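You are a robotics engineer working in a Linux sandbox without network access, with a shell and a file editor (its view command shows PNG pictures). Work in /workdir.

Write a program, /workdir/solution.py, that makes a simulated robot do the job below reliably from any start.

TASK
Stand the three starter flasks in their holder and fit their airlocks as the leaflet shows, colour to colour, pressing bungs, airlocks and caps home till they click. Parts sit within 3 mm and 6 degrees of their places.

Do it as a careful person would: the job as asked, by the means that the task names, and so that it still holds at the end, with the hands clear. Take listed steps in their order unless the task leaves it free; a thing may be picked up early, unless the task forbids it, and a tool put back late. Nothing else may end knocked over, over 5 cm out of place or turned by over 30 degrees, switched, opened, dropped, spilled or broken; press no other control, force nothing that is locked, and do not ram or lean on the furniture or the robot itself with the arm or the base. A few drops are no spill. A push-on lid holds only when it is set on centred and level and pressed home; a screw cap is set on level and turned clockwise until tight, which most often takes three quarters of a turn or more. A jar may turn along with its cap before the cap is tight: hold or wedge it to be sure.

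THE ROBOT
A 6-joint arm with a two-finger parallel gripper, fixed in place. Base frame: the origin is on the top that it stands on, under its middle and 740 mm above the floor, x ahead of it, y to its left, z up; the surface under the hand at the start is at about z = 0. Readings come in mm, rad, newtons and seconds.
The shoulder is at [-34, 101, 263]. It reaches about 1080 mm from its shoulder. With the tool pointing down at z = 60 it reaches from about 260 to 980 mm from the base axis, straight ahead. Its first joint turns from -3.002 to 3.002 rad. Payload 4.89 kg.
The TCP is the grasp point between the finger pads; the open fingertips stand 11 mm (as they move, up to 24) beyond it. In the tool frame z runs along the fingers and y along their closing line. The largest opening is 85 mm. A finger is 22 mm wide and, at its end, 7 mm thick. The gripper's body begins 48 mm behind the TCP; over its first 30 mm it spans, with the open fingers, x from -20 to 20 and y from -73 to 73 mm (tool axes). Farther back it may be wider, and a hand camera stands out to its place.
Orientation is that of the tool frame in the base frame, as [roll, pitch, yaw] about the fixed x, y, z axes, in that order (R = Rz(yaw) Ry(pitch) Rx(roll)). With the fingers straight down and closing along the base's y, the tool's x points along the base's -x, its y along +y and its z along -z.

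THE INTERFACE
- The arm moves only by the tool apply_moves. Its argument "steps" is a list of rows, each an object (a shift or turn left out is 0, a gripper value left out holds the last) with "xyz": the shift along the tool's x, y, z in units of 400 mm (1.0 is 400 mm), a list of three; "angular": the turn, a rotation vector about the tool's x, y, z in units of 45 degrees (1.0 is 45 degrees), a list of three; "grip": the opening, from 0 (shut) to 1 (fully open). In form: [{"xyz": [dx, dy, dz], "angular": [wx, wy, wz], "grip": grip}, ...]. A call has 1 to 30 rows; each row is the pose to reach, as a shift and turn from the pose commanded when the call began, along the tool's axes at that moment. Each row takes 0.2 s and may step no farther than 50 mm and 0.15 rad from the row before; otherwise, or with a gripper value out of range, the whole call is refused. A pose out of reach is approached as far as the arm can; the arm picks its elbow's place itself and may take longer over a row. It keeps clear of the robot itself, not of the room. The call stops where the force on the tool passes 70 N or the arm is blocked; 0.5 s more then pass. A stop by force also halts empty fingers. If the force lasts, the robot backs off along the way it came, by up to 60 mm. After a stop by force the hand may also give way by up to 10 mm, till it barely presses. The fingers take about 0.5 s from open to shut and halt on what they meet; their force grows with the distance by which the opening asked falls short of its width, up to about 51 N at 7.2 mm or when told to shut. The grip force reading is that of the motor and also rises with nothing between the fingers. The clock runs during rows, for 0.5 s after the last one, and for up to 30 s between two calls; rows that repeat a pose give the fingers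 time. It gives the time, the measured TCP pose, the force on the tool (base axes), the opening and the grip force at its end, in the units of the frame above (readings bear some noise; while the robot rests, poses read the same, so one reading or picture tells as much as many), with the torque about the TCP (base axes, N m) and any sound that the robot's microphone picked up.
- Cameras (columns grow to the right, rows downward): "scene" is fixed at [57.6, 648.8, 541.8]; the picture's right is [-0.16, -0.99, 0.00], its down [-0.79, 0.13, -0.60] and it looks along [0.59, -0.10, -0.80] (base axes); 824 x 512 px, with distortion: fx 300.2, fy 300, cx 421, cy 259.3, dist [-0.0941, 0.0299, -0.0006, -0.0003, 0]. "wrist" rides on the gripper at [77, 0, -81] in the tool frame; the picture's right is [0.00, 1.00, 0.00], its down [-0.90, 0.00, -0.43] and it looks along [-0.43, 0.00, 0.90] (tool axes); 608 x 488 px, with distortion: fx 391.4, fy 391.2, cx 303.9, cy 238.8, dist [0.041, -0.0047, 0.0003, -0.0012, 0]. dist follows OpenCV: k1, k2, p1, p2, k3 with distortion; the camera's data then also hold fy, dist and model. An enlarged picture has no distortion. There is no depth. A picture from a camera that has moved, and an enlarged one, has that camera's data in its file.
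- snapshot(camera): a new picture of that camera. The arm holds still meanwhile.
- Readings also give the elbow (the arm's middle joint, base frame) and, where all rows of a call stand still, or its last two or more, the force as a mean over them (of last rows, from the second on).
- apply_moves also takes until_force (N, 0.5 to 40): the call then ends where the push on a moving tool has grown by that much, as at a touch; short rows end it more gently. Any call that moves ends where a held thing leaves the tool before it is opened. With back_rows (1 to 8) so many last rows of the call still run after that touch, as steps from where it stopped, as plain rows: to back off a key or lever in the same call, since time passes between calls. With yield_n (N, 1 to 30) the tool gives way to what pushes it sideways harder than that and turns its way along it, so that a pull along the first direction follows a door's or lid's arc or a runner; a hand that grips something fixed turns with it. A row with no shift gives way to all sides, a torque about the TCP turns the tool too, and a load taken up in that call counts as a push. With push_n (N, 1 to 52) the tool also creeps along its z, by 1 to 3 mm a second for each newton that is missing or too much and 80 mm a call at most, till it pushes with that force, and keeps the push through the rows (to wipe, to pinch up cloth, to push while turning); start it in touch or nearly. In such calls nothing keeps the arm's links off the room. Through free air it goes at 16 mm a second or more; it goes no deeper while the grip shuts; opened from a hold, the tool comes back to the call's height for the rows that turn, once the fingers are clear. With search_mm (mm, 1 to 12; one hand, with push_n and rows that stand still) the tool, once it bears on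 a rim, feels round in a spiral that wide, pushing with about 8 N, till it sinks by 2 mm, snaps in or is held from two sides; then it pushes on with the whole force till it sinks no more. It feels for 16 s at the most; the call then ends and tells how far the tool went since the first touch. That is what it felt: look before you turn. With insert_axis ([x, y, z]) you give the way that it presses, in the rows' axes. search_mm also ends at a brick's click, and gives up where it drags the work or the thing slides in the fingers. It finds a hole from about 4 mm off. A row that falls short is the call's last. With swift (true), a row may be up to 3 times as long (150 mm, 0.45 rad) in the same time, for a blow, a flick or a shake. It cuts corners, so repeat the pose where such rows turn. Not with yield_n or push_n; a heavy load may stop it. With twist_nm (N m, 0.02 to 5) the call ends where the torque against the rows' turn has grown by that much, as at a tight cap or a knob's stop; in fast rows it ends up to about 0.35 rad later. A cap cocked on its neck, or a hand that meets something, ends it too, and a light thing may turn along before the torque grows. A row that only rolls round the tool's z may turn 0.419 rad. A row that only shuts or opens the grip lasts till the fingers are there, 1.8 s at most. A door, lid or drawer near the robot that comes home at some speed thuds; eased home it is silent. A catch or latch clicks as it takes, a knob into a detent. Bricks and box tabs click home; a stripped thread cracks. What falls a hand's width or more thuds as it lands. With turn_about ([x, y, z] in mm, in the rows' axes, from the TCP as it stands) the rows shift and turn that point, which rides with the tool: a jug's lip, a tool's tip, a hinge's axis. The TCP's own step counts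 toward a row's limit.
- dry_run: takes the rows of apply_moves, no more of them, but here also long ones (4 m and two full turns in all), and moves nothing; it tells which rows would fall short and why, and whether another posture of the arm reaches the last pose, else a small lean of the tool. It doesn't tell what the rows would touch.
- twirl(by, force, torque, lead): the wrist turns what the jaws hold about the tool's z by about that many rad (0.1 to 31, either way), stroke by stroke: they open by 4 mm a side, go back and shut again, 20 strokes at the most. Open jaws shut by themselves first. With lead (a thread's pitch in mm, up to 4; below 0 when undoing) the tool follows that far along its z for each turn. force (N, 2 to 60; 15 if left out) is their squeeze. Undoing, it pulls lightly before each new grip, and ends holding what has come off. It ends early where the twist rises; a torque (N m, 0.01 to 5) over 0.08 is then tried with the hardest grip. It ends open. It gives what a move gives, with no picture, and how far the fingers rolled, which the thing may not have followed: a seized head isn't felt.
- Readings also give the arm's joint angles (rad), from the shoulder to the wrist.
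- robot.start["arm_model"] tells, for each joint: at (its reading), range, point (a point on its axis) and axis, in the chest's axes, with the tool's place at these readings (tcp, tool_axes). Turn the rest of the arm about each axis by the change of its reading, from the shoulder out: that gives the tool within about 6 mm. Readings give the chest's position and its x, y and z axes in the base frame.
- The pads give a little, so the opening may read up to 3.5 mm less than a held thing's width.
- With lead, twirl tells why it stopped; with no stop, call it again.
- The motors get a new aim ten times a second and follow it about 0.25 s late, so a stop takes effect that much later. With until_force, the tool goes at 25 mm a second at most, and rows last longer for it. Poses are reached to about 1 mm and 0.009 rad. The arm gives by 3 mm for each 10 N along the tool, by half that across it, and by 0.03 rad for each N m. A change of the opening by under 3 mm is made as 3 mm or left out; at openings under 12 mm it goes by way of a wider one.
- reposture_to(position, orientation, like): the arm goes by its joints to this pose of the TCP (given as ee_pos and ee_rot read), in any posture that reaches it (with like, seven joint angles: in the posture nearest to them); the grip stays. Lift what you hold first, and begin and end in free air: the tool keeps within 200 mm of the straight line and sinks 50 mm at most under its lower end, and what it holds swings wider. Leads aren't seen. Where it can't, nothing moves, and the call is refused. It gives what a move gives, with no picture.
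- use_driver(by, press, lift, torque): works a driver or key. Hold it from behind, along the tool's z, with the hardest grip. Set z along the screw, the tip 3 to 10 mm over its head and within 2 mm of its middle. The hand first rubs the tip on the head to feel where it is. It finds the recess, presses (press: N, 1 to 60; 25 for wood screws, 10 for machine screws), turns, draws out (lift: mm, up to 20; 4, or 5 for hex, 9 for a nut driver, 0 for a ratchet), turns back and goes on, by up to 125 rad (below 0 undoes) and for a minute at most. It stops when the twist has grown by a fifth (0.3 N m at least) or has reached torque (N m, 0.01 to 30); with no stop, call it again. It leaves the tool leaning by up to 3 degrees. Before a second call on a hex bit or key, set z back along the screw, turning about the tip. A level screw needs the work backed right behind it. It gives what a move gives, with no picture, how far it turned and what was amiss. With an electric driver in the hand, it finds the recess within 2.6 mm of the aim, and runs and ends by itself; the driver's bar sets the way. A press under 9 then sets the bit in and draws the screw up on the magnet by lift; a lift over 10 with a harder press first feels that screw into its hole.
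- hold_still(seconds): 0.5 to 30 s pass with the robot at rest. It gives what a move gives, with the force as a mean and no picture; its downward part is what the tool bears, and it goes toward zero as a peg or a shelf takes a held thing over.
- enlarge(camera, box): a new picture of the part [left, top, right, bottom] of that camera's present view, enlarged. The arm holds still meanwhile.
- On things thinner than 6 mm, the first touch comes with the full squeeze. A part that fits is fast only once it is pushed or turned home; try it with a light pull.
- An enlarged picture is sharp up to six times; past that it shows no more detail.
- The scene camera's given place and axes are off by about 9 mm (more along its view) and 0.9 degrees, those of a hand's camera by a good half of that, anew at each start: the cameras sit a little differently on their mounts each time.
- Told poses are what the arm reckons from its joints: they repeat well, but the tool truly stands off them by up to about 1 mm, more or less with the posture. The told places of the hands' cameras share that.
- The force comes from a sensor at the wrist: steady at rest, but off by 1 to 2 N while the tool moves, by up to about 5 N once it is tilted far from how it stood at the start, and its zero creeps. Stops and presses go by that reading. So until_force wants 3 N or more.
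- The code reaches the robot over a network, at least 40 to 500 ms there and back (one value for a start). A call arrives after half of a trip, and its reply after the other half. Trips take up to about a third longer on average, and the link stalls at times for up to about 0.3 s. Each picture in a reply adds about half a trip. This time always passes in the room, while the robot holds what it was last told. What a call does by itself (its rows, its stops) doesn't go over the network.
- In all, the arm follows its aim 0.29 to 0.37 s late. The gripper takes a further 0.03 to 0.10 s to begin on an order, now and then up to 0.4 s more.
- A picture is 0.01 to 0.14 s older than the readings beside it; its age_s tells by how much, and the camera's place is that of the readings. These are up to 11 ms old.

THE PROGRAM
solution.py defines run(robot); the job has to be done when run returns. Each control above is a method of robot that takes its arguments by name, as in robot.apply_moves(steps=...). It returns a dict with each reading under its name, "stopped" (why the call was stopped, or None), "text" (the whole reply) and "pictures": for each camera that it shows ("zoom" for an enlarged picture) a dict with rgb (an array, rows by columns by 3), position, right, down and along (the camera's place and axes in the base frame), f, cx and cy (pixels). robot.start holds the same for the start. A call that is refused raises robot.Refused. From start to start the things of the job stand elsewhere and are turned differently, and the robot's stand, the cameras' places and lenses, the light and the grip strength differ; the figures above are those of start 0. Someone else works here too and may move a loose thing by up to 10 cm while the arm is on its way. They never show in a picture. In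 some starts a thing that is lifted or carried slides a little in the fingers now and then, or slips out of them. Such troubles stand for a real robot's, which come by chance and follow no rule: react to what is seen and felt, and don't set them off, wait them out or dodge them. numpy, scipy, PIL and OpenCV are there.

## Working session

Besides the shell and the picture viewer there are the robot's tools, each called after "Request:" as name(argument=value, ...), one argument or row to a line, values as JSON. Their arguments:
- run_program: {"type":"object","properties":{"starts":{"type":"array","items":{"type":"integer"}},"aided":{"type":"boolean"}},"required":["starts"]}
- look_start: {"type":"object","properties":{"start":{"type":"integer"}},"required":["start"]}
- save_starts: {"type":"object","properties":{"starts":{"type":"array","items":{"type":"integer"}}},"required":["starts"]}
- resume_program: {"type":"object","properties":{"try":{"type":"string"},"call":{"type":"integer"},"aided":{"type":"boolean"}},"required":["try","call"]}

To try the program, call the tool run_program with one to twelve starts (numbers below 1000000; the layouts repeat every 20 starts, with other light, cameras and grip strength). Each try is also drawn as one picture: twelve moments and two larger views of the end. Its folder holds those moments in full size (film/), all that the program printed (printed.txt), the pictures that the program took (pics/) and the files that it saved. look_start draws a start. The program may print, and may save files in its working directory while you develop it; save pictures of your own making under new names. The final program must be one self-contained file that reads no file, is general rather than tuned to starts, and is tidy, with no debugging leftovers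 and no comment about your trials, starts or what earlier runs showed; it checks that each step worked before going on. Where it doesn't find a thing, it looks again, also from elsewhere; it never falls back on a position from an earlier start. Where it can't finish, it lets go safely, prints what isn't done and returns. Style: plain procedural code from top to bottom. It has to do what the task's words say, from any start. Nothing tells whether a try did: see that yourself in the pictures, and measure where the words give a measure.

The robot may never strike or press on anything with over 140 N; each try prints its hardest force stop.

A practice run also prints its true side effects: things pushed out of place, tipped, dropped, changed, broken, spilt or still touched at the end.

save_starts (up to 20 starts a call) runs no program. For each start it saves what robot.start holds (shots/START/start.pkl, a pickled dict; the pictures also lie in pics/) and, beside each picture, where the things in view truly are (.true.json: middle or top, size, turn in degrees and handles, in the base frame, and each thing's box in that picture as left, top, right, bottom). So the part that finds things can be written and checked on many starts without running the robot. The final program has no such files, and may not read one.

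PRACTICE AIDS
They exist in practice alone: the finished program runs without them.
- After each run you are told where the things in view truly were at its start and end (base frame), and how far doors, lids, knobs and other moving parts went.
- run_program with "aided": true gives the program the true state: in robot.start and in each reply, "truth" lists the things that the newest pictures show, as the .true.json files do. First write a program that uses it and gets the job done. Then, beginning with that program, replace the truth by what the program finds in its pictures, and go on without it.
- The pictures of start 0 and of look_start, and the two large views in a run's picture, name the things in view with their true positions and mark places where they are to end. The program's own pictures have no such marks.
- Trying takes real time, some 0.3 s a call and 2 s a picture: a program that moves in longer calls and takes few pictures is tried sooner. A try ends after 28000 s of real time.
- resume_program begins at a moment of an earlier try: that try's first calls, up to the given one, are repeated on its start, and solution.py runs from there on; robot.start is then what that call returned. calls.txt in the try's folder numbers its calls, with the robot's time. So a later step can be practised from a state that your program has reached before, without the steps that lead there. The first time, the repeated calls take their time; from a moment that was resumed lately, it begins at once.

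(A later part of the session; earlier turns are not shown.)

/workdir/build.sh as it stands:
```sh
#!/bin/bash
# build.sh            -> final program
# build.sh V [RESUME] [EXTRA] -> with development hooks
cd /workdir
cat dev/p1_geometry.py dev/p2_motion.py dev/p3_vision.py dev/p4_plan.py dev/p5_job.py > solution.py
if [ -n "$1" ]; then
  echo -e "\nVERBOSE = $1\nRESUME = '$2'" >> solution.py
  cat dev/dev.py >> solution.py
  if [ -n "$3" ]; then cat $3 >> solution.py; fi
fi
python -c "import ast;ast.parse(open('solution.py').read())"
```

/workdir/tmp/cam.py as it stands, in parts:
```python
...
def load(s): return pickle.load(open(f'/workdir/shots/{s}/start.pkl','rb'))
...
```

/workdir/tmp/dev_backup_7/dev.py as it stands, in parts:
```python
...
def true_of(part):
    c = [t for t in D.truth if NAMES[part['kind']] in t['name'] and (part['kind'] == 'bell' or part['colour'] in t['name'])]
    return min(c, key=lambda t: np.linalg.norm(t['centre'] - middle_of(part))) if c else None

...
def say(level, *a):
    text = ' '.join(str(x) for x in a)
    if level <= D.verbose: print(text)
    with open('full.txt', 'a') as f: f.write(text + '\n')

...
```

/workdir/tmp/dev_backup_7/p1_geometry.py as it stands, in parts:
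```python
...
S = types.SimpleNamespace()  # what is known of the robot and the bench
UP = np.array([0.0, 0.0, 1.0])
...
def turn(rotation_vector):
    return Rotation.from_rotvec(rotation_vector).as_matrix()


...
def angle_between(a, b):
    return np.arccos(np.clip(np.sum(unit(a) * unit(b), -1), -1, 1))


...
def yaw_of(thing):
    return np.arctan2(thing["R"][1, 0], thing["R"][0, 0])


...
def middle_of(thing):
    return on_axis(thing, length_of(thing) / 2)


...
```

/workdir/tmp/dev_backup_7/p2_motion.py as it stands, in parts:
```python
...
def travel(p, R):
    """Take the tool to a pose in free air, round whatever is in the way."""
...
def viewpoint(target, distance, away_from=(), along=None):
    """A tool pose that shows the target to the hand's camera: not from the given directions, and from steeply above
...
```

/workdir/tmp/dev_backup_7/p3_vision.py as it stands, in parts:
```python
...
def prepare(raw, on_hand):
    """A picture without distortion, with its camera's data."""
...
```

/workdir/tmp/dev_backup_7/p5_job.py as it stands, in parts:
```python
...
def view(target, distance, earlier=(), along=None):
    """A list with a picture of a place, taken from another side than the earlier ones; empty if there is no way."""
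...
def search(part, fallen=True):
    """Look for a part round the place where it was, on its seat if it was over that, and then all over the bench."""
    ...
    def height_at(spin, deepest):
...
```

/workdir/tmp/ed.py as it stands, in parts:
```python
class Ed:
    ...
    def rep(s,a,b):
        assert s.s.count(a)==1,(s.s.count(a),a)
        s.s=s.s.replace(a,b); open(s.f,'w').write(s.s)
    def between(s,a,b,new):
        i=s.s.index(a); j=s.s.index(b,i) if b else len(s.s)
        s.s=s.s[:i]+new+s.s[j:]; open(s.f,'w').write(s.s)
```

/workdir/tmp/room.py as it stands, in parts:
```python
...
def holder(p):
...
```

```bash
cd /workdir; cat > tmp/t102.py <<'E'
exec(open('/workdir/tmp/t90.py').read().split("if __name__")[0])
import re
runs=sorted(r[5:] for g in sys.argv[1:] for r in glob.glob('runs/'+g) if len(glob.glob(r+'/log/p*.pkl'))>10)
np.set_printoptions(precision=1)
for run in runs:
    fs=sorted(glob.glob(f'runs/{run}/log/p*.pkl'))
    L=[pickle.load(open(f,'rb')) for f in fs[:22]]
    n=next(i for i,l in enumerate(L) if l[1]['mount_slack']==2)
    st=next(l[1] for l in L if l[1]['doubt']==0)
    S.faces={}; vars(S).update(copy.deepcopy(st))
    pics=[prepare(l[0],True) for l in L[:n]]
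    yaws=[np.degrees(np.arctan2(*p['axes'][0][[1,0]])) for p in pics]
    tilts=[np.degrees(np.arccos(-p['axes'][2][2])) for p in pics]
    e=[np.array(re.search(r'holder \[([^\]]*)\]',l).group(1).split(),float)[:2] for l in open(f'runs/{run}/full.txt') if l.startswith('END') and 'yellow' not in l]
    fe=[middle_of(p)-true_of(p,L[0][2])['centre'] for p in S.parts if p['kind']=='flask' and true_of(p,L[0][2])]
    print(run[9:],n,'end',*e,'flasks',np.mean(fe,0)[:2],'mount',S.mount[:3],np.degrees(S.mount[3:]),'yaws',np.round(yaws-np.degrees(yaw_of(S.holder))).astype(int)%360)
E
python tmp/t102.py '073*' '074*' '086*'
```

```text
1000 9 end [ 0.9 -2.4] [-0.1 -0.4] flasks [-187.6  -43.1] mount [-3.9  7.3 13.9] [ 0.5  0.4 -0.3] yaws [  0 330   0   0   0 300 330   0 270]
1007 9 end [-0.6 -1. ] [0.4 1.1] flasks [-0.  -0.3] mount [  4.   -8.8 -11. ] [ 0.3  0.8 -0.3] yaws [330 300 300 330   0 330 270 300   0]
1012 9 end [ 0.9 -0.3] [0.9 0.9] flasks [ 0. -0.] mount [-0.  -2.7 -7.4] [ 0.  -0.1 -0.3] yaws [180 210 210 180 180 210 270 270 210]
1013 9 end [ 0.1 -1.1] [ 0.1 -1.7] flasks [0.1 0.6] mount [-3.5 -0.9 -2.4] [ 0.2 -0.3 -0.7] yaws [120 120 150 180 180 150 150 210 180]
1014 9 end [-0.9 -2.3] [ 1.1 -0. ] flasks [-0.3 -1. ] mount [ 0.2 -1.1 -1.7] [-0.1 -0.4  0.2] yaws [  0 330   0  30   0 300 330 330 270]
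1015 9 end [ 1.6 -1.2] [0.6 0.8] flasks [-0.3  0.1] mount [-3.6  1.6  6.6] [ 0.2 -0.  -0.1] yaws [330 330 300 330   0 330 270 300 240]
1016 9 end [-0.  -0.6] [-1.  -0.4] flasks [-0.3 -0.2] mount [ 3.1  1.6 -0.3] [-0.4  0.1 -0.4] yaws [330 330 300 330  30 330 270 300   0]
1017 9 end [-1.3  0.1] [0.7 0.2] flasks [-0.   0.2] mount [2.1 0.9 3.7] [0.4 0.4 0.1] yaws [330 330 300 300   0 330 270 270 330]
1018 9 end [-0.6 -1.4] [ 0.4 -0.6] flasks [ 0.6 -0.5] mount [ 4.9  6.3 -4.9] [ 0.2  0.3 -0.2] yaws [  0   0 330   0  30 330 300   0  30]
1019 9 end [-0.2 -0.6] [0.8 0.5] flasks [ 0.6 -0.8] mount [  2.2   1.3 -18.8] [0.1 0.6 0.4] yaws [  0 330   0  30   0 300 300 300 270]
1021 9 end [-0.7 -1.6] [ 0.3 -0.5] flasks [-0.9 -0.4] mount [0.5 5.3 1.4] [-0.3 -0.1  0.1] yaws [  0   0 330   0 330  30  60  30 300]
1023 9 end [ 1.2 -2.3] [-0.8 -0.3] flasks [-0.1  0.7] mount [-3.6 -2.8  8.7] [-0.1 -0.5  0.3] yaws [300 300 240 240 270 300 270 240 240]
1024 9 end [0.2 0.8] [-0.8  0.6] flasks [-0.9  0.9] mount [-1.2 -1.2  5.2] [-0.3 -0.6  0.1] yaws [300 300   0  30   0  30 300 330   0]
1025 9 end [ 1.4 -0.3] [1.4 1. ] flasks [-0.2 -1.4] mount [ 0.6  0.6 -3.9] [ 0.  -0.2  0.3] yaws [  0 330   0  30   0 300 330 300 240]
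1026 9 end [-1.3 -1.2] [-0.3 -0.1] flasks [-0.3 -0.2] mount [-0.  -3.1  1.5] [-0.2  0.7  0.4] yaws [330 300 300 330   0 330 270 270 300]
1027 9 end [0.4 0.6] [0.4 0.5] flasks [ 0.4 -0. ] mount [1.8 3.7 8. ] [-0.2  0.4 -0.3] yaws [30 30  0 30  0 60 90 90 60]
1028 9 end [ 0.8 -0.3] [-0.2 -0.2] flasks [ 0.2 -0.1] mount [-1.6  1.1  3.6] [-0.2  0.3 -0.1] yaws [330 300 300 330   0 330 270 270 330]
1029 9 end [-1.  -0.7] [-1.   0.3] flasks [-1.  -0.3] mount [ 3.   1.8 -4.1] [-0.1 -0.  -0.2] yaws [  0  30   0 330  30  30  60  30  60]
1030 9 end [-0.3  0.6] [-0.3  0.8] flasks [0.2 0.4] mount [ 4.9 -1.6 -4.4] [-0.6 -0.1  0.2] yaws [270 270 270 270 300 300 270 270 300]
1031 9 end [ 2.  -2.2] [1.  0.2] flasks [-0.2 -1. ] mount [-3.6 -0.7 -3.8] [ 0.1  0.2 -0.1] yaws [300 270 240 240 300 300 270 240 270]
1032 9 end [1.  0.8] [1. 1.] flasks [0.  0.1] mount [ 0.3 -0.6 -6.7] [ 0.  -0.1  0.5] yaws [180 150 210 270 270 300 240 240 270]
1033 9 end [-1.6 -0.3] [-0.6  1. ] flasks [0.8 0.1] mount [-1.8 -3.9 -2.6] [ 0.   0.2 -0.1] yaws [150 150 210 180 180 150 150 120 210]
1034 9 end [-0.3 -1.1] [0.7 0.2] flasks [-0.  -0.8] mount [ 0.7  1.8 -5.1] [ 0.3 -0.   0.1] yaws [  0   0  30   0  30   0 300 300   0]
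1035 9 end [-0.5 -0.5] [-0.5 -0.4] flasks [-0.5  0.1] mount [1.8 5.6 1.7] [-0.8  0.3 -0.2] yaws [330 300 300 330   0 330 270 270 330]
1036 9 end [-0.1  1.3] [-0.1  0.5] flasks [0.4 0.1] mount [-0.5  4.4  2.2] [ 0.3 -0.   0.2] yaws [330 300 300 330  30 330 270 270 300]
1037 9 end [-0.   0.3] [-0.   0.6] flasks [ 0.4 -0.2] mount [-3.1 -0.4 -3.1] [-0.2 -0.2  0.1] yaws [  0 330   0  30   0 300 330 330 270]
1038 9 end [-0.5 -1.9] [0.5 0.3] flasks [ 0.2 -0.5] mount [-3.5 -2.   3. ] [ 0.5  0.4 -0.2] yaws [330 330 300 300  30 330 300 270   0]
1039 9 end [0.3 0.5] [0.3 0.7] flasks [ 0.5 -0.4] mount [-0.6 -0.7 -1.7] [0.2 0.7 0.1] yaws [330 300 300 330   0 330 270 270 300]
1040 9 end [-1.2 -1.1] [-0.2  0.9] flasks [ 0.7 -0.3] mount [ 0.5 -2.7  5.7] [-0.3  0.1  0.3] yaws [  0 330   0   0   0 300 330 330 240]
1041 9 end [-0.3 -0.9] [-0.3  1.2] flasks [0.2 0.4] mount [-5.9 -2.  -4.2] [-0.6 -0.2  0.6] yaws [ 30  30 330   0 330  30  60  60 330]
1043 9 end [-0.6 -5. ] [ 0.4 -2.5] flasks [-2.4 -0.4] mount [-6.7 -2.9  3.4] [ 0.2 -0.3  0. ] yaws [330 300 300 330   0 330 270 270 240]
1044 9 end [-0.4 -1.5] [-0.4 -1.2] flasks [ 0.  -1.2] mount [-4.7  3.4  0.1] [-0.6  0.2  0.1] yaws [300   0 330   0 330  30  60  30   0]
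1045 9 end [0.1 0.8] [0.1 0.2] flasks [ 0.9 -0.3] mount [ 2.6  0.5 -9.5] [ 0.1 -0.3 -0.1] yaws [  0 330  30   0  30   0 300 300   0]
1046 9 end [0.1 0.8] [0.1 0.6] flasks [ 0.  -0.5] mount [-0.8 -1.8  0.4] [-0.5 -0.1  0.3] yaws [270 270 300 270 270 270 300 300 270]
1047 9 end [ 0.6 -0.6] [0.6 0.6] flasks [-0.5 -0.5] mount [-0.6  0.2 -9.1] [-0.6  0.1 -0. ] yaws [330 300 300 330   0 330 270 270 300]
1048 9 end [-0.6  1.5] [-0.6  0.7] flasks [0.8 0.3] mount [ 0.7 -1.2 -0.3] [ 0.1  0.3 -0.2] yaws [  0 330   0  30   0 300 300 300 270]
```

```bash
cd /workdir; grep -n "JOINT_LOW\b.*=\|JOINT_HIGH\b.*=" dev/p1_geometry.py; cat > tmp/e103.py <<'E'
import sys; sys.path.insert(0,'/workdir/tmp')
from ed import Ed
e=Ed('p2_motion')
e.rep('''def viewpoint(target, distance, away_from=(), along=None):
    """A tool pose that shows the target to the hand's camera: not from the given directions, and from steeply above
    or else as nearly along a line as can be."""''','''def viewpoint(target, distance, away_from=(), along=None, across=None):
    """A tool pose that shows the target to the hand's camera: not from the given directions, and from steeply above
    or else as nearly along a line as can be. If asked, the picture's rows run about in a given direction."""''')
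e.rep('''    for direction in away_from:
''','''    if across is not None:
        cost += 1500 * angle_between(right, across)
    for direction in away_from:
''')
e=Ed('p5_job')
e.rep('def view(target, distance, earlier=(), along=None):','def view(target, distance, earlier=(), **wishes):')
e.rep('travel(*viewpoint(target, nearness * distance, sides, along))','travel(*viewpoint(target, nearness * distance, sides, **wishes))')
e.rep('''    for _ in range(2):
        close += view(S.holder["o"], 340, close)
''','''    across = S.R[:, 1]
    for angle in (0, 2.1, 4.2):  # only views with the hand turned round tell where the camera sits on it
        close += view(S.holder["o"], 340, close, across=turn(angle * UP) @ across)
''')
e.rep('''        if axis[2] > 0.999''','''        if axis[2] > 0.999''')
e.between('''    spins, heights = np.array([-3, -1, 1, 3])''','''def hang_bell''','''    for sweep in range(3):
        spins, heights = (np.array([-3, -1, 1, 3]) + sweep % 2) * np.pi / 64, []
        for spin in spins:
            heights.append(height_at(spin, 19))
            if axis[2] > 0.999 and len(heights) > 1 and max(heights[-2:]) < min(heights[-2:] + [1]) + 0.4:
                return  # twice it came down equally far: it stands on the pocket's floor
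        for spin in (np.angle(-np.array(heights) @ np.exp(16j * spins)) / 16, spins[np.argmin(heights)]):
            if height_at(spin, 21) < min(heights) + 0.5:
                return


''')
E
cat tmp/ed.py; python tmp/e103.py; sed -n '/^def settle/,/^def hang_bell/p' dev/p5_job.py
cat > tmp/x_surv.py <<'E'

def work():
    errs = [middle_of(p) - true_of(p)['centre'] for p in S.parts if p['state'] == 'loose' and true_of(p) and p['kind'] == 'flask']
    errs2 = [middle_of(p) - true_of(p)['centre'] for p in S.parts if p['state'] == 'loose' and true_of(p)]
    say(0, 'HOLDER', S.holder['o'], np.degrees(yaw_of(S.holder)).round(2), 'mount', S.mount[:3], np.degrees(S.mount[3:]), 'flasks', np.mean(errs, 0), 'all', np.median(errs2, 0), len(errs2), 't', S.reply['time'])
def finish(): pass
E
./build.sh 0 "" tmp/x_surv.py
```

```text
195:JOINT_LOW = np.array([-2.9, -1.6, 0.16, -1.1, 0.35, -2.98])
196:JOINT_HIGH = np.array([2.9, 1.9, 2.73, 4.7, 2.79, 2.98])
241:    return np.all((q >= JOINT_LOW) & (q <= JOINT_HIGH), -1)
class Ed:
    def __init__(s,f): s.f='/workdir/dev/'+f+'.py'; s.s=open(s.f).read()
    def rep(s,a,b):
        assert s.s.count(a)==1,(s.s.count(a),a)
        s.s=s.s.replace(a,b); open(s.f,'w').write(s.s)
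    def between(s,a,b,new):
        i=s.s.index(a); j=s.s.index(b,i) if b else len(s.s)
        s.s=s.s[:i]+new+s.s[j:]; open(s.f,'w').write(s.s)
def settle(seat):
    """A flask has sixteen flats and sinks deepest at one turn for each: set it down at several turns to find that.

    Where it has to lean, its foot is swung to the pocket's wall on the low side as it goes down."""
    axis, pivot, p, R = axis_of(seat), S.held["o"], S.aim_p, S.aim_R
    swing = turn(0.35 * np.cross(axis, UP))

    def height_at(spin, deepest):
        twist = turn(spin * axis)
        turned, lifted = pivot + twist @ (p - pivot), S.aim_p + (p - S.aim_p) @ axis * axis
        send([(lifted, S.aim_R)] * 2 + straight(lifted, S.aim_R, turned, twist @ R, 20)
             + [(turned - depth * axis, twist @ R) for depth in (0, 7, 12)]
             + [(turned - depth * axis, swing @ twist @ R) for depth in (13, 15, 18, deepest, deepest)])
        check_hold()
        return height_over(seat)

    for sweep in range(3):
        spins, heights = (np.array([-3, -1, 1, 3]) + sweep % 2) * np.pi / 64, []
        for spin in spins:
            heights.append(height_at(spin, 19))
            if axis[2] > 0.999 and len(heights) > 1 and max(heights[-2:]) < min(heights[-2:] + [1]) + 0.4:
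                return  # twice it came down equally far: it stands on the pocket's floor
        for spin in (np.angle(-np.array(heights) @ np.exp(16j * spins)) / 16, spins[np.argmin(heights)]):
            if height_at(spin, 21) < min(heights) + 0.5:
                return


def hang_bell(part, pose):
```

Request:
run_program(
  starts=[1043,1044,1025,1031,1029,1014,1019,1021,1024,1033,1030,1002],
  aided=true,
)

```text
start 1043: the program ran to its end; ended at 37 s after 22 calls; force stops 0; side effects: none; picture: runs/087_start1043/film.png
truly, at the start (base frame, mm): red taped flask middle [322.0, 475.0, 70.0], turned -90.0 degrees; white airlock bell middle [324.0, 753.0, 21.0], turned 43.0 degrees; yellow taped flask middle [42.0, 406.0, 70.0], turned 128.0 degrees; white airlock bell middle [95.0, 698.0, 21.0], turned 109.0 degrees; blue taped flask middle [75.0, 220.0, 70.0], turned -52.0 degrees; white airlock bell middle [342.0, 707.0, 21.0], turned -31.0 degrees; red bung middle [134.0, 807.0, 16.0], turned -111.0 degrees; red banded airlock middle [-160.0, 856.0, 17.0], turned 125.0 degrees; red dust cap middle [84.0, 532.0, 6.0], turned 19.0 degrees; yellow bung middle [237.0, 810.0, 16.0], turned 20.0 degrees; yellow banded airlock middle [-12.0, 569.0, 17.0], turned 172.0 degrees; yellow dust cap middle [368.0, 625.0, 6.0], turned 26.0 degrees; blue bung middle [149.0, 720.0, 16.0], turned -104.0 degrees; blue banded airlock middle [193.0, 609.0, 25.0], turned -94.0 degrees; blue dust cap middle [110.0, 879.0, 6.0], turned 166.0 degrees
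truly, at the end (base frame, mm): red taped flask middle [322.0, 475.0, 70.0], turned -90.0 degrees; white airlock bell middle [324.0, 753.0, 21.0], turned 43.0 degrees; yellow taped flask middle [42.0, 406.0, 70.0], turned 128.0 degrees; white airlock bell middle [95.0, 698.0, 21.0], turned 109.0 degrees; blue taped flask middle [75.0, 220.0, 70.0], turned -52.0 degrees; white airlock bell middle [342.0, 707.0, 21.0], turned -31.0 degrees; red bung middle [134.0, 807.0, 16.0], turned -111.0 degrees; red banded airlock middle [-160.0, 856.0, 17.0], turned 125.0 degrees; red dust cap middle [84.0, 532.0, 6.0], turned 19.0 degrees; yellow bung middle [237.0, 810.0, 16.0], turned 20.0 degrees; yellow banded airlock middle [-12.0, 569.0, 17.0], turned 172.0 degrees; yellow dust cap middle [368.0, 625.0, 6.0], turned 26.0 degrees; blue bung middle [149.0, 720.0, 16.0], turned -104.0 degrees; blue banded airlock middle [193.0, 609.0, 25.0], turned -94.0 degrees; blue dust cap middle [110.0, 879.0, 6.0], turned 166.0 degrees; airlock leaflet middle [-141.0, 490.0, 133.0], turned 90.0 degrees
HOLDER [190.5 489.8  -0. ] 89.9 mount [-6.8 -2.9  3.5] [ 0.2 -0.2  0.1] flasks [-2.3  0.1  0. ] all [-1.8 -1.1  0. ] 15 t 36.6
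Not done: red flask, yellow flask, blue flask, red bung, yellow bung, blue bung, red airlock, yellow airlock, blue airlock, red bell, yellow bell, blue bell, red cap, yellow cap, blue cap

start 1044: the program ran to its end; ended at 44 s after 23 calls; force stops 0; side effects: none; picture: runs/087_start1044/film.png
truly, at the start (base frame, mm): red taped flask middle [1006.0, -309.0, 70.0], turned -111.0 degrees; white airlock bell middle [372.0, -313.0, 21.0], turned -36.0 degrees; yellow taped flask middle [838.0, -378.0, 70.0], turned -21.0 degrees; white airlock bell middle [405.0, -500.0, 21.0], turned 10.0 degrees; blue taped flask middle [1009.0, -155.0, 70.0], turned -78.0 degrees; white airlock bell middle [573.0, -280.0, 21.0], turned -109.0 degrees; red bung middle [526.0, -82.0, 16.0], turned 104.0 degrees; red banded airlock middle [471.0, -206.0, 17.0], turned 95.0 degrees; red dust cap middle [479.0, -286.0, 6.0], turned 59.0 degrees; yellow bung middle [733.0, -380.0, 16.0], turned -132.0 degrees; yellow banded airlock middle [659.0, -248.0, 25.0], turned -127.0 degrees; yellow dust cap middle [635.0, -88.0, 6.0], turned 29.0 degrees; blue bung middle [724.0, -70.0, 16.0], turned -85.0 degrees; blue banded airlock middle [448.0, -367.0, 17.0], turned -107.0 degrees; blue dust cap middle [391.0, -573.0, 6.0], turned 86.0 degrees; airlock stand middle [455.0, -422.0, 18.0], turned -180.0 degrees
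truly, at the end (base frame, mm): red taped flask middle [1006.0, -309.0, 70.0], turned -111.0 degrees; white airlock bell middle [372.0, -313.0, 21.0], turned -36.0 degrees; yellow taped flask middle [838.0, -378.0, 70.0], turned -21.0 degrees; white airlock bell middle [405.0, -500.0, 21.0], turned 10.0 degrees; blue taped flask middle [1009.0, -155.0, 70.0], turned -78.0 degrees; white airlock bell middle [573.0, -280.0, 21.0], turned -109.0 degrees; red banded airlock middle [471.0, -206.0, 17.0], turned 95.0 degrees; red dust cap middle [479.0, -286.0, 6.0], turned 59.0 degrees; yellow bung middle [733.0, -380.0, 16.0], turned -132.0 degrees; yellow banded airlock middle [659.0, -248.0, 25.0], turned -127.0 degrees; yellow dust cap middle [635.0, -88.0, 6.0], turned 29.0 degrees; blue bung middle [724.0, -70.0, 16.0], turned -85.0 degrees; blue banded airlock middle [448.0, -367.0, 17.0], turned -107.0 degrees; blue dust cap middle [391.0, -573.0, 6.0], turned 86.0 degrees; airlock stand middle [455.0, -422.0, 18.0], turned -180.0 degrees; airlock leaflet middle [672.0, -591.0, 133.0], turned 180.0 degrees
HOLDER [ 759.4 -258.6    0. ] 179.93 mount [-4.7  3.4  0.1] [-0.6  0.2  0.1] flasks [-0.1 -1.6  0. ] all [-0.5 -1.3  0. ] 15 t 43.4
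Not done: red flask, yellow flask, blue flask, red bung, yellow bung, blue bung, red airlock, yellow airlock, blue airlock, red bell, yellow bell, blue bell, red cap, yellow cap, blue cap

start 1025: the program ran to its end; ended at 38 s after 22 calls; force stops 0; side effects: none; picture: runs/087_start1025/film.png
truly, at the start (base frame, mm): red taped flask middle [297.0, 402.0, 70.0], turned -56.0 degrees; white airlock bell middle [-8.0, 566.0, 21.0], turned -46.0 degrees; yellow taped flask middle [118.0, 262.0, 70.0], turned -157.0 degrees; white airlock bell middle [65.0, 748.0, 21.0], turned 70.0 degrees; blue taped flask middle [-8.0, 421.0, 70.0], turned 117.0 degrees; white airlock bell middle [302.0, 834.0, 21.0], turned -63.0 degrees; red bung middle [29.0, 681.0, 16.0], turned -51.0 degrees; red banded airlock middle [-194.0, 830.0, 17.0], turned 83.0 degrees; red dust cap middle [82.0, 860.0, 6.0], turned 173.0 degrees; yellow bung middle [186.0, 769.0, 16.0], turned 157.0 degrees; yellow banded airlock middle [-87.0, 781.0, 17.0], turned -169.0 degrees; yellow dust cap middle [-49.0, 683.0, 6.0], turned 126.0 degrees; blue bung middle [223.0, 917.0, 16.0], turned 133.0 degrees; blue banded airlock middle [123.0, 881.0, 17.0], turned -139.0 degrees; blue dust cap middle [276.0, 711.0, 6.0], turned 80.0 degrees
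truly, at the end (base frame, mm): red taped flask middle [297.0, 402.0, 70.0], turned -56.0 degrees; white airlock bell middle [-8.0, 566.0, 21.0], turned -46.0 degrees; yellow taped flask middle [118.0, 262.0, 70.0], turned -157.0 degrees; white airlock bell middle [65.0, 748.0, 21.0], turned 70.0 degrees; blue taped flask middle [-8.0, 421.0, 70.0], turned 117.0 degrees; white airlock bell middle [302.0, 834.0, 21.0], turned -63.0 degrees; red bung middle [29.0, 681.0, 16.0], turned -51.0 degrees; red banded airlock middle [-194.0, 830.0, 17.0], turned 83.0 degrees; red dust cap middle [82.0, 860.0, 6.0], turned 173.0 degrees; yellow bung middle [186.0, 769.0, 16.0], turned 157.0 degrees; yellow banded airlock middle [-87.0, 781.0, 17.0], turned -169.0 degrees; yellow dust cap middle [-49.0, 683.0, 6.0], turned 126.0 degrees; blue bung middle [223.0, 917.0, 16.0], turned 133.0 degrees; blue banded airlock middle [123.0, 881.0, 17.0], turned -139.0 degrees; airlock stand middle [-22.0, 845.0, 18.0], turned 90.0 degrees
HOLDER [142.9 539.1  -0. ] 89.92 mount [ 0.5  0.6 -3.9] [ 0.  -0.1  0.3] flasks [-0.2 -0.9  0. ] all [ 0.  -0.9 -0. ] 15 t 38.0
Not done: red flask, yellow flask, blue flask, red bung, yellow bung, blue bung, red airlock, yellow airlock, blue airlock, red bell, yellow bell, blue bell, red cap, yellow cap, blue cap

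start 1031: the program ran to its end; ended at 35 s after 22 calls; force stops 0; side effects: none; picture: runs/087_start1031/film.png
truly, at the start (base frame, mm): red taped flask middle [346.0, 290.0, 70.0], turned 133.0 degrees; white airlock bell middle [424.0, 857.0, 21.0], turned -48.0 degrees; yellow taped flask middle [209.0, 281.0, 70.0], turned -107.0 degrees; white airlock bell middle [358.0, 523.0, 21.0], turned 24.0 degrees; blue taped flask middle [91.0, 414.0, 70.0], turned -64.0 degrees; white airlock bell middle [147.0, 758.0, 21.0], turned 144.0 degrees; red bung middle [275.0, 769.0, 16.0], turned 56.0 degrees; red banded airlock middle [299.0, 847.0, 17.0], turned 89.0 degrees; red dust cap middle [491.0, 767.0, 6.0], turned -154.0 degrees; yellow bung middle [128.0, 697.0, 16.0], turned -120.0 degrees; yellow banded airlock middle [242.0, 538.0, 26.0], turned -23.0 degrees; yellow dust cap middle [194.0, 846.0, 6.0], turned -81.0 degrees; blue bung middle [263.0, 942.0, 16.0], turned 147.0 degrees; blue banded airlock middle [167.0, 626.0, 24.0], turned 104.0 degrees; blue dust cap middle [407.0, 655.0, 6.0], turned -141.0 degrees; airlock leaflet middle [-86.0, 542.0, 133.0], turned 88.0 degrees
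truly, at the end (base frame, mm): red taped flask middle [346.0, 290.0, 70.0], turned 133.0 degrees; white airlock bell middle [424.0, 857.0, 21.0], turned -48.0 degrees; yellow taped flask middle [209.0, 281.0, 70.0], turned -107.0 degrees; white airlock bell middle [358.0, 523.0, 21.0], turned 24.0 degrees; blue taped flask middle [91.0, 414.0, 70.0], turned -64.0 degrees; white airlock bell middle [147.0, 758.0, 21.0], turned 144.0 degrees; red bung middle [275.0, 769.0, 16.0], turned 56.0 degrees; red banded airlock middle [299.0, 847.0, 17.0], turned 89.0 degrees; red dust cap middle [491.0, 767.0, 6.0], turned -154.0 degrees; yellow bung middle [128.0, 697.0, 16.0], turned -120.0 degrees; yellow banded airlock middle [242.0, 538.0, 26.0], turned -23.0 degrees; yellow dust cap middle [194.0, 846.0, 6.0], turned -81.0 degrees; blue bung middle [263.0, 942.0, 16.0], turned 147.0 degrees; blue banded airlock middle [167.0, 626.0, 24.0], turned 104.0 degrees; blue dust cap middle [407.0, 655.0, 6.0], turned -141.0 degrees; airlock leaflet middle [-86.0, 542.0, 133.0], turned 88.0 degrees
HOLDER [242.9 539.1   0. ] 89.88 mount [-3.5 -0.7 -3.9] [ 0.2  0.2 -0.1] flasks [-0.4 -0.9  0. ] all [ 0.2 -0.9 -0. ] 15 t 35.2
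Not done: red flask, yellow flask, blue flask, red bung, yellow bung, blue bung, red airlock, yellow airlock, blue airlock, red bell, yellow bell, blue bell, red cap, yellow cap, blue cap

start 1029: the program ran to its end; ended at 45 s after 22 calls; force stops 0; side effects: none; picture: runs/087_start1029/film.png
truly, at the start (base frame, mm): red taped flask middle [904.0, -85.0, 70.0], turned -175.0 degrees; white airlock bell middle [525.0, -476.0, 21.0], turned -167.0 degrees; yellow taped flask middle [1037.0, -117.0, 70.0], turned 100.0 degrees; white airlock bell middle [748.0, -169.0, 21.0], turned -38.0 degrees; blue taped flask middle [1069.0, -354.0, 70.0], turned -149.0 degrees; white airlock bell middle [501.0, -253.0, 21.0], turned -67.0 degrees; red bung middle [653.0, -303.0, 16.0], turned 33.0 degrees; red banded airlock middle [484.0, -562.0, 17.0], turned -3.0 degrees; red dust cap middle [665.0, -598.0, 6.0], turned -126.0 degrees; yellow bung middle [699.0, -95.0, 16.0], turned 103.0 degrees; yellow banded airlock middle [717.0, -383.0, 17.0], turned -153.0 degrees; yellow dust cap middle [847.0, -357.0, 6.0], turned 3.0 degrees; blue bung middle [552.0, -53.0, 16.0], turned -100.0 degrees; blue banded airlock middle [924.0, -418.0, 17.0], turned 167.0 degrees; blue dust cap middle [555.0, -344.0, 6.0], turned 172.0 degrees
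truly, at the end (base frame, mm): red taped flask middle [904.0, -85.0, 70.0], turned -175.0 degrees; white airlock bell middle [525.0, -476.0, 21.0], turned -167.0 degrees; yellow taped flask middle [1037.0, -117.0, 70.0], turned 100.0 degrees; white airlock bell middle [748.0, -169.0, 21.0], turned -38.0 degrees; blue taped flask middle [1069.0, -354.0, 70.0], turned -149.0 degrees; white airlock bell middle [501.0, -253.0, 21.0], turned -67.0 degrees; red bung middle [653.0, -303.0, 16.0], turned 33.0 degrees; red banded airlock middle [484.0, -562.0, 17.0], turned -3.0 degrees; red dust cap middle [665.0, -598.0, 6.0], turned -126.0 degrees; yellow bung middle [699.0, -95.0, 16.0], turned 103.0 degrees; yellow banded airlock middle [717.0, -383.0, 17.0], turned -153.0 degrees; yellow dust cap middle [847.0, -357.0, 6.0], turned 3.0 degrees; blue bung middle [552.0, -53.0, 16.0], turned -100.0 degrees; blue banded airlock middle [924.0, -418.0, 17.0], turned 167.0 degrees; blue dust cap middle [555.0, -344.0, 6.0], turned 172.0 degrees; airlock stand middle [555.0, -422.0, 18.0], turned -180.0 degrees
HOLDER [ 858.9 -257.7    0. ] 179.99 mount [ 3.   1.8 -4.1] [-0.1 -0.  -0.2] flasks [-1.  -0.3  0. ] all [-1.1 -0.1  0. ] 15 t 44.8
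Not done: red flask, yellow flask, blue flask, red bung, yellow bung, blue bung, red airlock, yellow airlock, blue airlock, red bell, yellow bell, blue bell, red cap, yellow cap, blue cap

start 1014: the program ran to its end; ended at 40 s after 22 calls; force stops 0; side effects: none; picture: runs/087_start1014/film.png
truly, at the start (base frame, mm): red taped flask middle [280.0, 293.0, 70.0], turned -144.0 degrees; white airlock bell middle [39.0, 632.0, 21.0], turned -114.0 degrees; yellow taped flask middle [10.0, 472.0, 70.0], turned 58.0 degrees; white airlock bell middle [17.0, 562.0, 21.0], turned -154.0 degrees; blue taped flask middle [126.0, 236.0, 70.0], turned 70.0 degrees; white airlock bell middle [279.0, 775.0, 21.0], turned -34.0 degrees; red bung middle [75.0, 934.0, 16.0], turned -167.0 degrees; red banded airlock middle [164.0, 646.0, 25.0], turned -125.0 degrees; red dust cap middle [111.0, 787.0, 6.0], turned 4.0 degrees; yellow bung middle [191.0, 808.0, 16.0], turned -64.0 degrees; yellow banded airlock middle [324.0, 659.0, 17.0], turned 38.0 degrees; yellow dust cap middle [-148.0, 853.0, 6.0], turned 8.0 degrees; blue bung middle [163.0, 914.0, 16.0], turned -62.0 degrees; blue banded airlock middle [32.0, 766.0, 17.0], turned -172.0 degrees; blue dust cap middle [375.0, 812.0, 6.0], turned -44.0 degrees
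truly, at the end (base frame, mm): red taped flask middle [280.0, 293.0, 70.0], turned -144.0 degrees; white airlock bell middle [39.0, 632.0, 21.0], turned -114.0 degrees; yellow taped flask middle [10.0, 472.0, 70.0], turned 58.0 degrees; white airlock bell middle [17.0, 562.0, 21.0], turned -154.0 degrees; blue taped flask middle [126.0, 236.0, 70.0], turned 70.0 degrees; white airlock bell middle [279.0, 775.0, 21.0], turned -34.0 degrees; red bung middle [75.0, 934.0, 16.0], turned -167.0 degrees; red banded airlock middle [164.0, 646.0, 25.0], turned -125.0 degrees; red dust cap middle [111.0, 787.0, 6.0], turned 4.0 degrees; yellow bung middle [191.0, 808.0, 16.0], turned -64.0 degrees; yellow banded airlock middle [324.0, 659.0, 17.0], turned 38.0 degrees; yellow dust cap middle [-148.0, 853.0, 6.0], turned 8.0 degrees; blue bung middle [163.0, 914.0, 16.0], turned -62.0 degrees; blue banded airlock middle [32.0, 766.0, 17.0], turned -172.0 degrees; blue dust cap middle [375.0, 812.0, 6.0], turned -44.0 degrees; airlock stand middle [-22.0, 845.0, 18.0], turned 90.0 degrees
HOLDER [142.3 538.9   0. ] 89.95 mount [ 0.3 -1.1 -1.8] [-0.  -0.4  0.3] flasks [-0.7 -1.   0. ] all [-0.4 -1.  -0. ] 15 t 39.9
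Not done: red flask, yellow flask, blue flask, red bung, yellow bung, blue bung, red airlock, yellow airlock, blue airlock, red bell, yellow bell, blue bell, red cap, yellow cap, blue cap

start 1019: the program ran to its end; ended at 40 s after 22 calls; force stops 0; side effects: none; picture: runs/087_start1019/film.png
truly, at the start (base frame, mm): red taped flask middle [184.0, 307.0, 70.0], turned -8.0 degrees; white airlock bell middle [147.0, 768.0, 21.0], turned -46.0 degrees; yellow taped flask middle [361.0, 371.0, 70.0], turned -40.0 degrees; white airlock bell middle [16.0, 680.0, 21.0], turned -5.0 degrees; blue taped flask middle [56.0, 205.0, 70.0], turned 127.0 degrees; white airlock bell middle [243.0, 776.0, 21.0], turned 59.0 degrees; red bung middle [434.0, 830.0, 16.0], turned 86.0 degrees; red banded airlock middle [263.0, 933.0, 17.0], turned -27.0 degrees; red dust cap middle [381.0, 551.0, 6.0], turned 50.0 degrees; yellow bung middle [328.0, 829.0, 16.0], turned -52.0 degrees; yellow banded airlock middle [107.0, 470.0, 23.0], turned 167.0 degrees; yellow dust cap middle [411.0, 710.0, 6.0], turned 67.0 degrees; blue bung middle [122.0, 925.0, 16.0], turned 131.0 degrees; blue banded airlock middle [204.0, 668.0, 25.0], turned 5.0 degrees; blue dust cap middle [-154.0, 739.0, 6.0], turned -42.0 degrees; airlock leaflet middle [-129.0, 464.0, 133.0], turned 90.0 degrees
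truly, at the end (base frame, mm): red taped flask middle [184.0, 307.0, 70.0], turned -8.0 degrees; white airlock bell middle [147.0, 768.0, 21.0], turned -46.0 degrees; yellow taped flask middle [361.0, 371.0, 70.0], turned -40.0 degrees; white airlock bell middle [16.0, 680.0, 21.0], turned -5.0 degrees; blue taped flask middle [56.0, 205.0, 70.0], turned 127.0 degrees; white airlock bell middle [243.0, 776.0, 21.0], turned 59.0 degrees; red bung middle [434.0, 830.0, 16.0], turned 86.0 degrees; red banded airlock middle [263.0, 933.0, 17.0], turned -27.0 degrees; red dust cap middle [381.0, 551.0, 6.0], turned 50.0 degrees; yellow bung middle [328.0, 829.0, 16.0], turned -52.0 degrees; yellow banded airlock middle [107.0, 470.0, 23.0], turned 167.0 degrees; yellow dust cap middle [411.0, 710.0, 6.0], turned 67.0 degrees; blue bung middle [122.0, 925.0, 16.0], turned 131.0 degrees; blue banded airlock middle [204.0, 668.0, 25.0], turned 5.0 degrees; blue dust cap middle [-154.0, 739.0, 6.0], turned -42.0 degrees; airlock leaflet middle [-129.0, 464.0, 133.0], turned 90.0 degrees
HOLDER [193.3 539.   -0. ] 89.99 mount [  2.3   1.2 -18.8] [0.1 0.6 0.4] flasks [ 0.5 -0.8  0. ] all [ 0.6 -1.  -0. ] 15 t 39.9
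Not done: red flask, yellow flask, blue flask, red bung, yellow bung, blue bung, red airlock, yellow airlock, blue airlock, red bell, yellow bell, blue bell, red cap, yellow cap, blue cap

start 1021: the program ran to its end; ended at 49 s after 23 calls; force stops 0; side effects: none; picture: runs/087_start1021/film.png
truly, at the start (base frame, mm): red taped flask middle [1093.0, -148.0, 70.0], turned -129.0 degrees; white airlock bell middle [798.0, -151.0, 21.0], turned -102.0 degrees; yellow taped flask middle [945.0, -374.0, 70.0], turned -95.0 degrees; white airlock bell middle [573.0, -144.0, 21.0], turned -166.0 degrees; blue taped flask middle [771.0, -21.0, 70.0], turned 78.0 degrees; white airlock bell middle [709.0, -391.0, 21.0], turned 94.0 degrees; red bung middle [398.0, -164.0, 16.0], turned -30.0 degrees; red banded airlock middle [497.0, -213.0, 17.0], turned 162.0 degrees; red dust cap middle [397.0, -265.0, 6.0], turned 17.0 degrees; yellow bung middle [648.0, -366.0, 16.0], turned -7.0 degrees; yellow banded airlock middle [805.0, -349.0, 22.0], turned -48.0 degrees; yellow dust cap middle [654.0, -120.0, 6.0], turned 107.0 degrees; blue bung middle [547.0, -526.0, 16.0], turned -122.0 degrees; blue banded airlock middle [521.0, -318.0, 17.0], turned 95.0 degrees; blue dust cap middle [407.0, -347.0, 6.0], turned 23.0 degrees
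truly, at the end (base frame, mm): red taped flask middle [1093.0, -148.0, 70.0], turned -129.0 degrees; white airlock bell middle [798.0, -151.0, 21.0], turned -102.0 degrees; yellow taped flask middle [945.0, -374.0, 70.0], turned -95.0 degrees; white airlock bell middle [573.0, -144.0, 21.0], turned -166.0 degrees; blue taped flask middle [771.0, -21.0, 70.0], turned 78.0 degrees; white airlock bell middle [709.0, -391.0, 21.0], turned 94.0 degrees; red bung middle [398.0, -164.0, 16.0], turned -30.0 degrees; red banded airlock middle [497.0, -213.0, 17.0], turned 162.0 degrees; red dust cap middle [397.0, -265.0, 6.0], turned 17.0 degrees; yellow bung middle [648.0, -366.0, 16.0], turned -7.0 degrees; yellow banded airlock middle [805.0, -349.0, 22.0], turned -48.0 degrees; yellow dust cap middle [654.0, -120.0, 6.0], turned 107.0 degrees; blue bung middle [547.0, -526.0, 16.0], turned -122.0 degrees; blue banded airlock middle [521.0, -318.0, 17.0], turned 95.0 degrees; blue dust cap middle [407.0, -347.0, 6.0], turned 23.0 degrees; airlock stand middle [455.0, -422.0, 18.0], turned -180.0 degrees
HOLDER [ 759.5 -257.2    0. ] 179.99 mount [0.5 5.2 1.4] [-0.3 -0.1  0.1] flasks [-0.7 -0.   0. ] all [-0.6 -0.   0. ] 15 t 48.4
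Not done: red flask, yellow flask, blue flask, red bung, yellow bung, blue bung, red airlock, yellow airlock, blue airlock, red bell, yellow bell, blue bell, red cap, yellow cap, blue cap

start 1024: the program ran to its end; ended at 44 s after 23 calls; force stops 0; side effects: none; picture: runs/087_start1024/film.png
truly, at the start (base frame, mm): red taped flask middle [1006.0, -309.0, 70.0], turned -111.0 degrees; white airlock bell middle [372.0, -313.0, 21.0], turned -36.0 degrees; yellow taped flask middle [838.0, -378.0, 70.0], turned -21.0 degrees; white airlock bell middle [405.0, -500.0, 21.0], turned 10.0 degrees; blue taped flask middle [1009.0, -155.0, 70.0], turned -78.0 degrees; white airlock bell middle [573.0, -280.0, 21.0], turned -109.0 degrees; red bung middle [526.0, -82.0, 16.0], turned 104.0 degrees; red banded airlock middle [471.0, -206.0, 17.0], turned 95.0 degrees; red dust cap middle [479.0, -286.0, 6.0], turned 59.0 degrees; yellow bung middle [733.0, -380.0, 16.0], turned -132.0 degrees; yellow banded airlock middle [659.0, -248.0, 25.0], turned -127.0 degrees; yellow dust cap middle [635.0, -88.0, 6.0], turned 29.0 degrees; blue bung middle [724.0, -70.0, 16.0], turned -85.0 degrees; blue banded airlock middle [448.0, -367.0, 17.0], turned -107.0 degrees; blue dust cap middle [391.0, -573.0, 6.0], turned 86.0 degrees; grain hopper middle [215.0, -322.0, 50.0], turned -90.0 degrees
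truly, at the end (base frame, mm): red taped flask middle [1006.0, -309.0, 70.0], turned -111.0 degrees; white airlock bell middle [372.0, -313.0, 21.0], turned -36.0 degrees; yellow taped flask middle [838.0, -378.0, 70.0], turned -21.0 degrees; white airlock bell middle [405.0, -500.0, 21.0], turned 10.0 degrees; blue taped flask middle [1009.0, -155.0, 70.0], turned -78.0 degrees; white airlock bell middle [573.0, -280.0, 21.0], turned -109.0 degrees; red bung middle [526.0, -82.0, 16.0], turned 104.0 degrees; red banded airlock middle [471.0, -206.0, 17.0], turned 95.0 degrees; red dust cap middle [479.0, -286.0, 6.0], turned 59.0 degrees; yellow bung middle [733.0, -380.0, 16.0], turned -132.0 degrees; yellow banded airlock middle [659.0, -248.0, 25.0], turned -127.0 degrees; yellow dust cap middle [635.0, -88.0, 6.0], turned 29.0 degrees; blue bung middle [724.0, -70.0, 16.0], turned -85.0 degrees; blue banded airlock middle [448.0, -367.0, 17.0], turned -107.0 degrees; blue dust cap middle [391.0, -573.0, 6.0], turned 86.0 degrees; airlock leaflet middle [672.0, -591.0, 133.0], turned 180.0 degrees
HOLDER [ 759.3 -256.5    0. ] -179.97 mount [-1.2 -1.2  5.2] [-0.3 -0.6  0.1] flasks [-0.8  0.9 -0. ] all [-0.6  0.7 -0. ] 15 t 43.8
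Not done: red flask, yellow flask, blue flask, red bung, yellow bung, blue bung, red airlock, yellow airlock, blue airlock, red bell, yellow bell, blue bell, red cap, yellow cap, blue cap

start 1033: the program ran to its end; ended at 46 s after 22 calls; force stops 0; side effects: none; picture: runs/087_start1033/film.png
truly, at the start (base frame, mm): red taped flask middle [454.0, -373.0, 70.0], turned 126.0 degrees; white airlock bell middle [853.0, -164.0, 21.0], turned 16.0 degrees; yellow taped flask middle [347.0, -58.0, 70.0], turned 53.0 degrees; white airlock bell middle [583.0, -59.0, 21.0], turned -167.0 degrees; blue taped flask middle [249.0, -245.0, 70.0], turned -23.0 degrees; white airlock bell middle [861.0, -274.0, 21.0], turned 100.0 degrees; red bung middle [680.0, -389.0, 16.0], turned 139.0 degrees; red banded airlock middle [658.0, -45.0, 17.0], turned -41.0 degrees; red dust cap middle [663.0, -299.0, 6.0], turned -72.0 degrees; yellow bung middle [824.0, -409.0, 16.0], turned 103.0 degrees; yellow banded airlock middle [691.0, -133.0, 17.0], turned 74.0 degrees; yellow dust cap middle [779.0, -340.0, 6.0], turned 35.0 degrees; blue bung middle [728.0, -211.0, 16.0], turned -170.0 degrees; blue banded airlock middle [806.0, -90.0, 17.0], turned 172.0 degrees; blue dust cap middle [841.0, 59.0, 6.0], turned -59.0 degrees; airlock leaflet middle [487.0, 129.0, 133.0], turned -4.0 degrees
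truly, at the end (base frame, mm): red taped flask middle [454.0, -373.0, 70.0], turned 126.0 degrees; white airlock bell middle [853.0, -164.0, 21.0], turned 16.0 degrees; yellow taped flask middle [347.0, -58.0, 70.0], turned 53.0 degrees; white airlock bell middle [583.0, -59.0, 21.0], turned -167.0 degrees; blue taped flask middle [249.0, -245.0, 70.0], turned -23.0 degrees; white airlock bell middle [861.0, -274.0, 21.0], turned 100.0 degrees; red bung middle [680.0, -389.0, 16.0], turned 139.0 degrees; red banded airlock middle [658.0, -45.0, 17.0], turned -41.0 degrees; red dust cap middle [663.0, -299.0, 6.0], turned -72.0 degrees; yellow bung middle [824.0, -409.0, 16.0], turned 103.0 degrees; yellow banded airlock middle [691.0, -133.0, 17.0], turned 74.0 degrees; yellow dust cap middle [779.0, -340.0, 6.0], turned 35.0 degrees; blue bung middle [728.0, -211.0, 16.0], turned -170.0 degrees; blue banded airlock middle [806.0, -90.0, 17.0], turned 172.0 degrees; blue dust cap middle [841.0, 59.0, 6.0], turned -59.0 degrees; airlock leaflet middle [487.0, 129.0, 133.0], turned -4.0 degrees
HOLDER [ 490.7 -193.4   -0. ] -0.05 mount [-1.7 -3.9 -2.7] [ 0.1  0.2 -0.1] flasks [ 0.8 -0.5 -0. ] all [ 0.3 -0.5 -0. ] 15 t 46.1
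Not done: red flask, yellow flask, blue flask, red bung, yellow bung, blue bung, red airlock, yellow airlock, blue airlock, red bell, yellow bell, blue bell, red cap, yellow cap, blue cap

start 1030: the program ran to its end; ended at 46 s after 22 calls; force stops 0; side effects: none; picture: runs/087_start1030/film.png
truly, at the start (base frame, mm): red taped flask middle [304.0, 443.0, 70.0], turned 93.0 degrees; white airlock bell middle [-56.0, 524.0, 21.0], turned 15.0 degrees; yellow taped flask middle [12.0, 327.0, 70.0], turned -66.0 degrees; white airlock bell middle [258.0, 526.0, 21.0], turned 175.0 degrees; blue taped flask middle [134.0, 177.0, 70.0], turned -128.0 degrees; white airlock bell middle [202.0, 786.0, 21.0], turned 157.0 degrees; red bung middle [105.0, 769.0, 16.0], turned -169.0 degrees; red banded airlock middle [-27.0, 973.0, 17.0], turned 84.0 degrees; red dust cap middle [-21.0, 625.0, 6.0], turned -84.0 degrees; yellow bung middle [313.0, 661.0, 16.0], turned -79.0 degrees; yellow banded airlock middle [2.0, 537.0, 17.0], turned -3.0 degrees; yellow dust cap middle [408.0, 827.0, 6.0], turned -82.0 degrees; blue bung middle [64.0, 659.0, 16.0], turned 140.0 degrees; blue banded airlock middle [308.0, 764.0, 17.0], turned -62.0 degrees; blue dust cap middle [234.0, 907.0, 6.0], turned 92.0 degrees; airlock leaflet middle [-191.0, 473.0, 133.0], turned 88.0 degrees
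truly, at the end (base frame, mm): red taped flask middle [304.0, 443.0, 70.0], turned 93.0 degrees; white airlock bell middle [-56.0, 524.0, 21.0], turned 15.0 degrees; yellow taped flask middle [12.0, 327.0, 70.0], turned -66.0 degrees; white airlock bell middle [258.0, 526.0, 21.0], turned 175.0 degrees; blue taped flask middle [134.0, 177.0, 70.0], turned -128.0 degrees; white airlock bell middle [202.0, 786.0, 21.0], turned 157.0 degrees; red bung middle [105.0, 769.0, 16.0], turned -169.0 degrees; red banded airlock middle [-27.0, 973.0, 17.0], turned 84.0 degrees; red dust cap middle [-21.0, 625.0, 6.0], turned -84.0 degrees; yellow bung middle [313.0, 661.0, 16.0], turned -79.0 degrees; yellow banded airlock middle [2.0, 537.0, 17.0], turned -3.0 degrees; yellow dust cap middle [408.0, 827.0, 6.0], turned -82.0 degrees; blue bung middle [64.0, 659.0, 16.0], turned 140.0 degrees; blue banded airlock middle [308.0, 764.0, 17.0], turned -62.0 degrees; blue dust cap middle [234.0, 907.0, 6.0], turned 92.0 degrees; airlock leaflet middle [-191.0, 473.0, 133.0], turned 88.0 degrees
HOLDER [144.1 540.   -0. ] 89.98 mount [ 4.9 -1.6 -4.3] [-0.6 -0.1  0.2] flasks [ 0.6  0.2 -0. ] all [ 1.3  0.1 -0. ] 15 t 45.5
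Not done: red flask, yellow flask, blue flask, red bung, yellow bung, blue bung, red airlock, yellow airlock, blue airlock, red bell, yellow bell, blue bell, red cap, yellow cap, blue cap

start 1002: the program ran to its end; ended at 101 s after 34 calls; force stops 0; side effects: none; picture: runs/087_start1002/film.png
truly, at the start (base frame, mm): red taped flask middle [479.0, -273.0, 70.0], turned -174.0 degrees; white airlock bell middle [843.0, -72.0, 21.0], turned -59.0 degrees; yellow taped flask middle [281.0, -335.0, 70.0], turned 48.0 degrees; white airlock bell middle [486.0, 51.0, 21.0], turned 51.0 degrees; blue taped flask middle [125.0, -193.0, 71.0], turned 178.0 degrees; white airlock bell middle [743.0, -227.0, 21.0], turned 36.0 degrees; red bung middle [576.0, -8.0, 16.0], turned -129.0 degrees; red banded airlock middle [725.0, -70.0, 17.0], turned 72.0 degrees; red dust cap middle [812.0, -300.0, 6.0], turned 62.0 degrees; yellow bung middle [723.0, -140.0, 16.0], turned -32.0 degrees; yellow banded airlock middle [363.0, -172.0, 35.0], turned 76.0 degrees; yellow dust cap middle [723.0, 105.0, 6.0], turned -17.0 degrees; blue bung middle [612.0, -312.0, 16.0], turned -106.0 degrees; blue banded airlock middle [476.0, -24.0, 17.0], turned -6.0 degrees; blue dust cap middle [828.0, -217.0, 6.0], turned -151.0 degrees; airlock leaflet middle [429.0, 198.0, 133.0], turned -1.0 degrees
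truly, at the end (base frame, mm): red taped flask middle [479.0, -273.0, 70.0], turned -174.0 degrees; white airlock bell middle [843.0, -72.0, 21.0], turned -59.0 degrees; yellow taped flask middle [281.0, -335.0, 70.0], turned 48.0 degrees; white airlock bell middle [486.0, 51.0, 21.0], turned 51.0 degrees; blue taped flask middle [125.0, -193.0, 71.0], turned 178.0 degrees; white airlock bell middle [743.0, -227.0, 21.0], turned 36.0 degrees; red bung middle [576.0, -8.0, 16.0], turned -129.0 degrees; red banded airlock middle [725.0, -70.0, 17.0], turned 72.0 degrees; red dust cap middle [812.0, -300.0, 6.0], turned 62.0 degrees; yellow bung middle [723.0, -140.0, 16.0], turned -32.0 degrees; yellow banded airlock middle [363.0, -172.0, 35.0], turned 76.0 degrees; yellow dust cap middle [723.0, 105.0, 6.0], turned -17.0 degrees; blue bung middle [612.0, -312.0, 16.0], turned -106.0 degrees; blue banded airlock middle [476.0, -24.0, 17.0], turned -6.0 degrees; blue dust cap middle [828.0, -217.0, 6.0], turned -151.0 degrees; airlock leaflet middle [429.0, 198.0, 133.0], turned -1.0 degrees
HOLDER [ 439.1 -143.3   -0. ] -0.03 mount [ 0.6 -1.9  3.6] [ 0.5 -0.1  0.9] flasks [-0.8 -0.4  0. ] all [-1.  -0.6 -0. ] 14 t 100.9
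Not done: red flask, yellow flask, blue flask, red bung, yellow bung, blue bung, red airlock, yellow airlock, blue airlock, red bell, yellow bell, blue bell, red cap, yellow cap, blue cap
```

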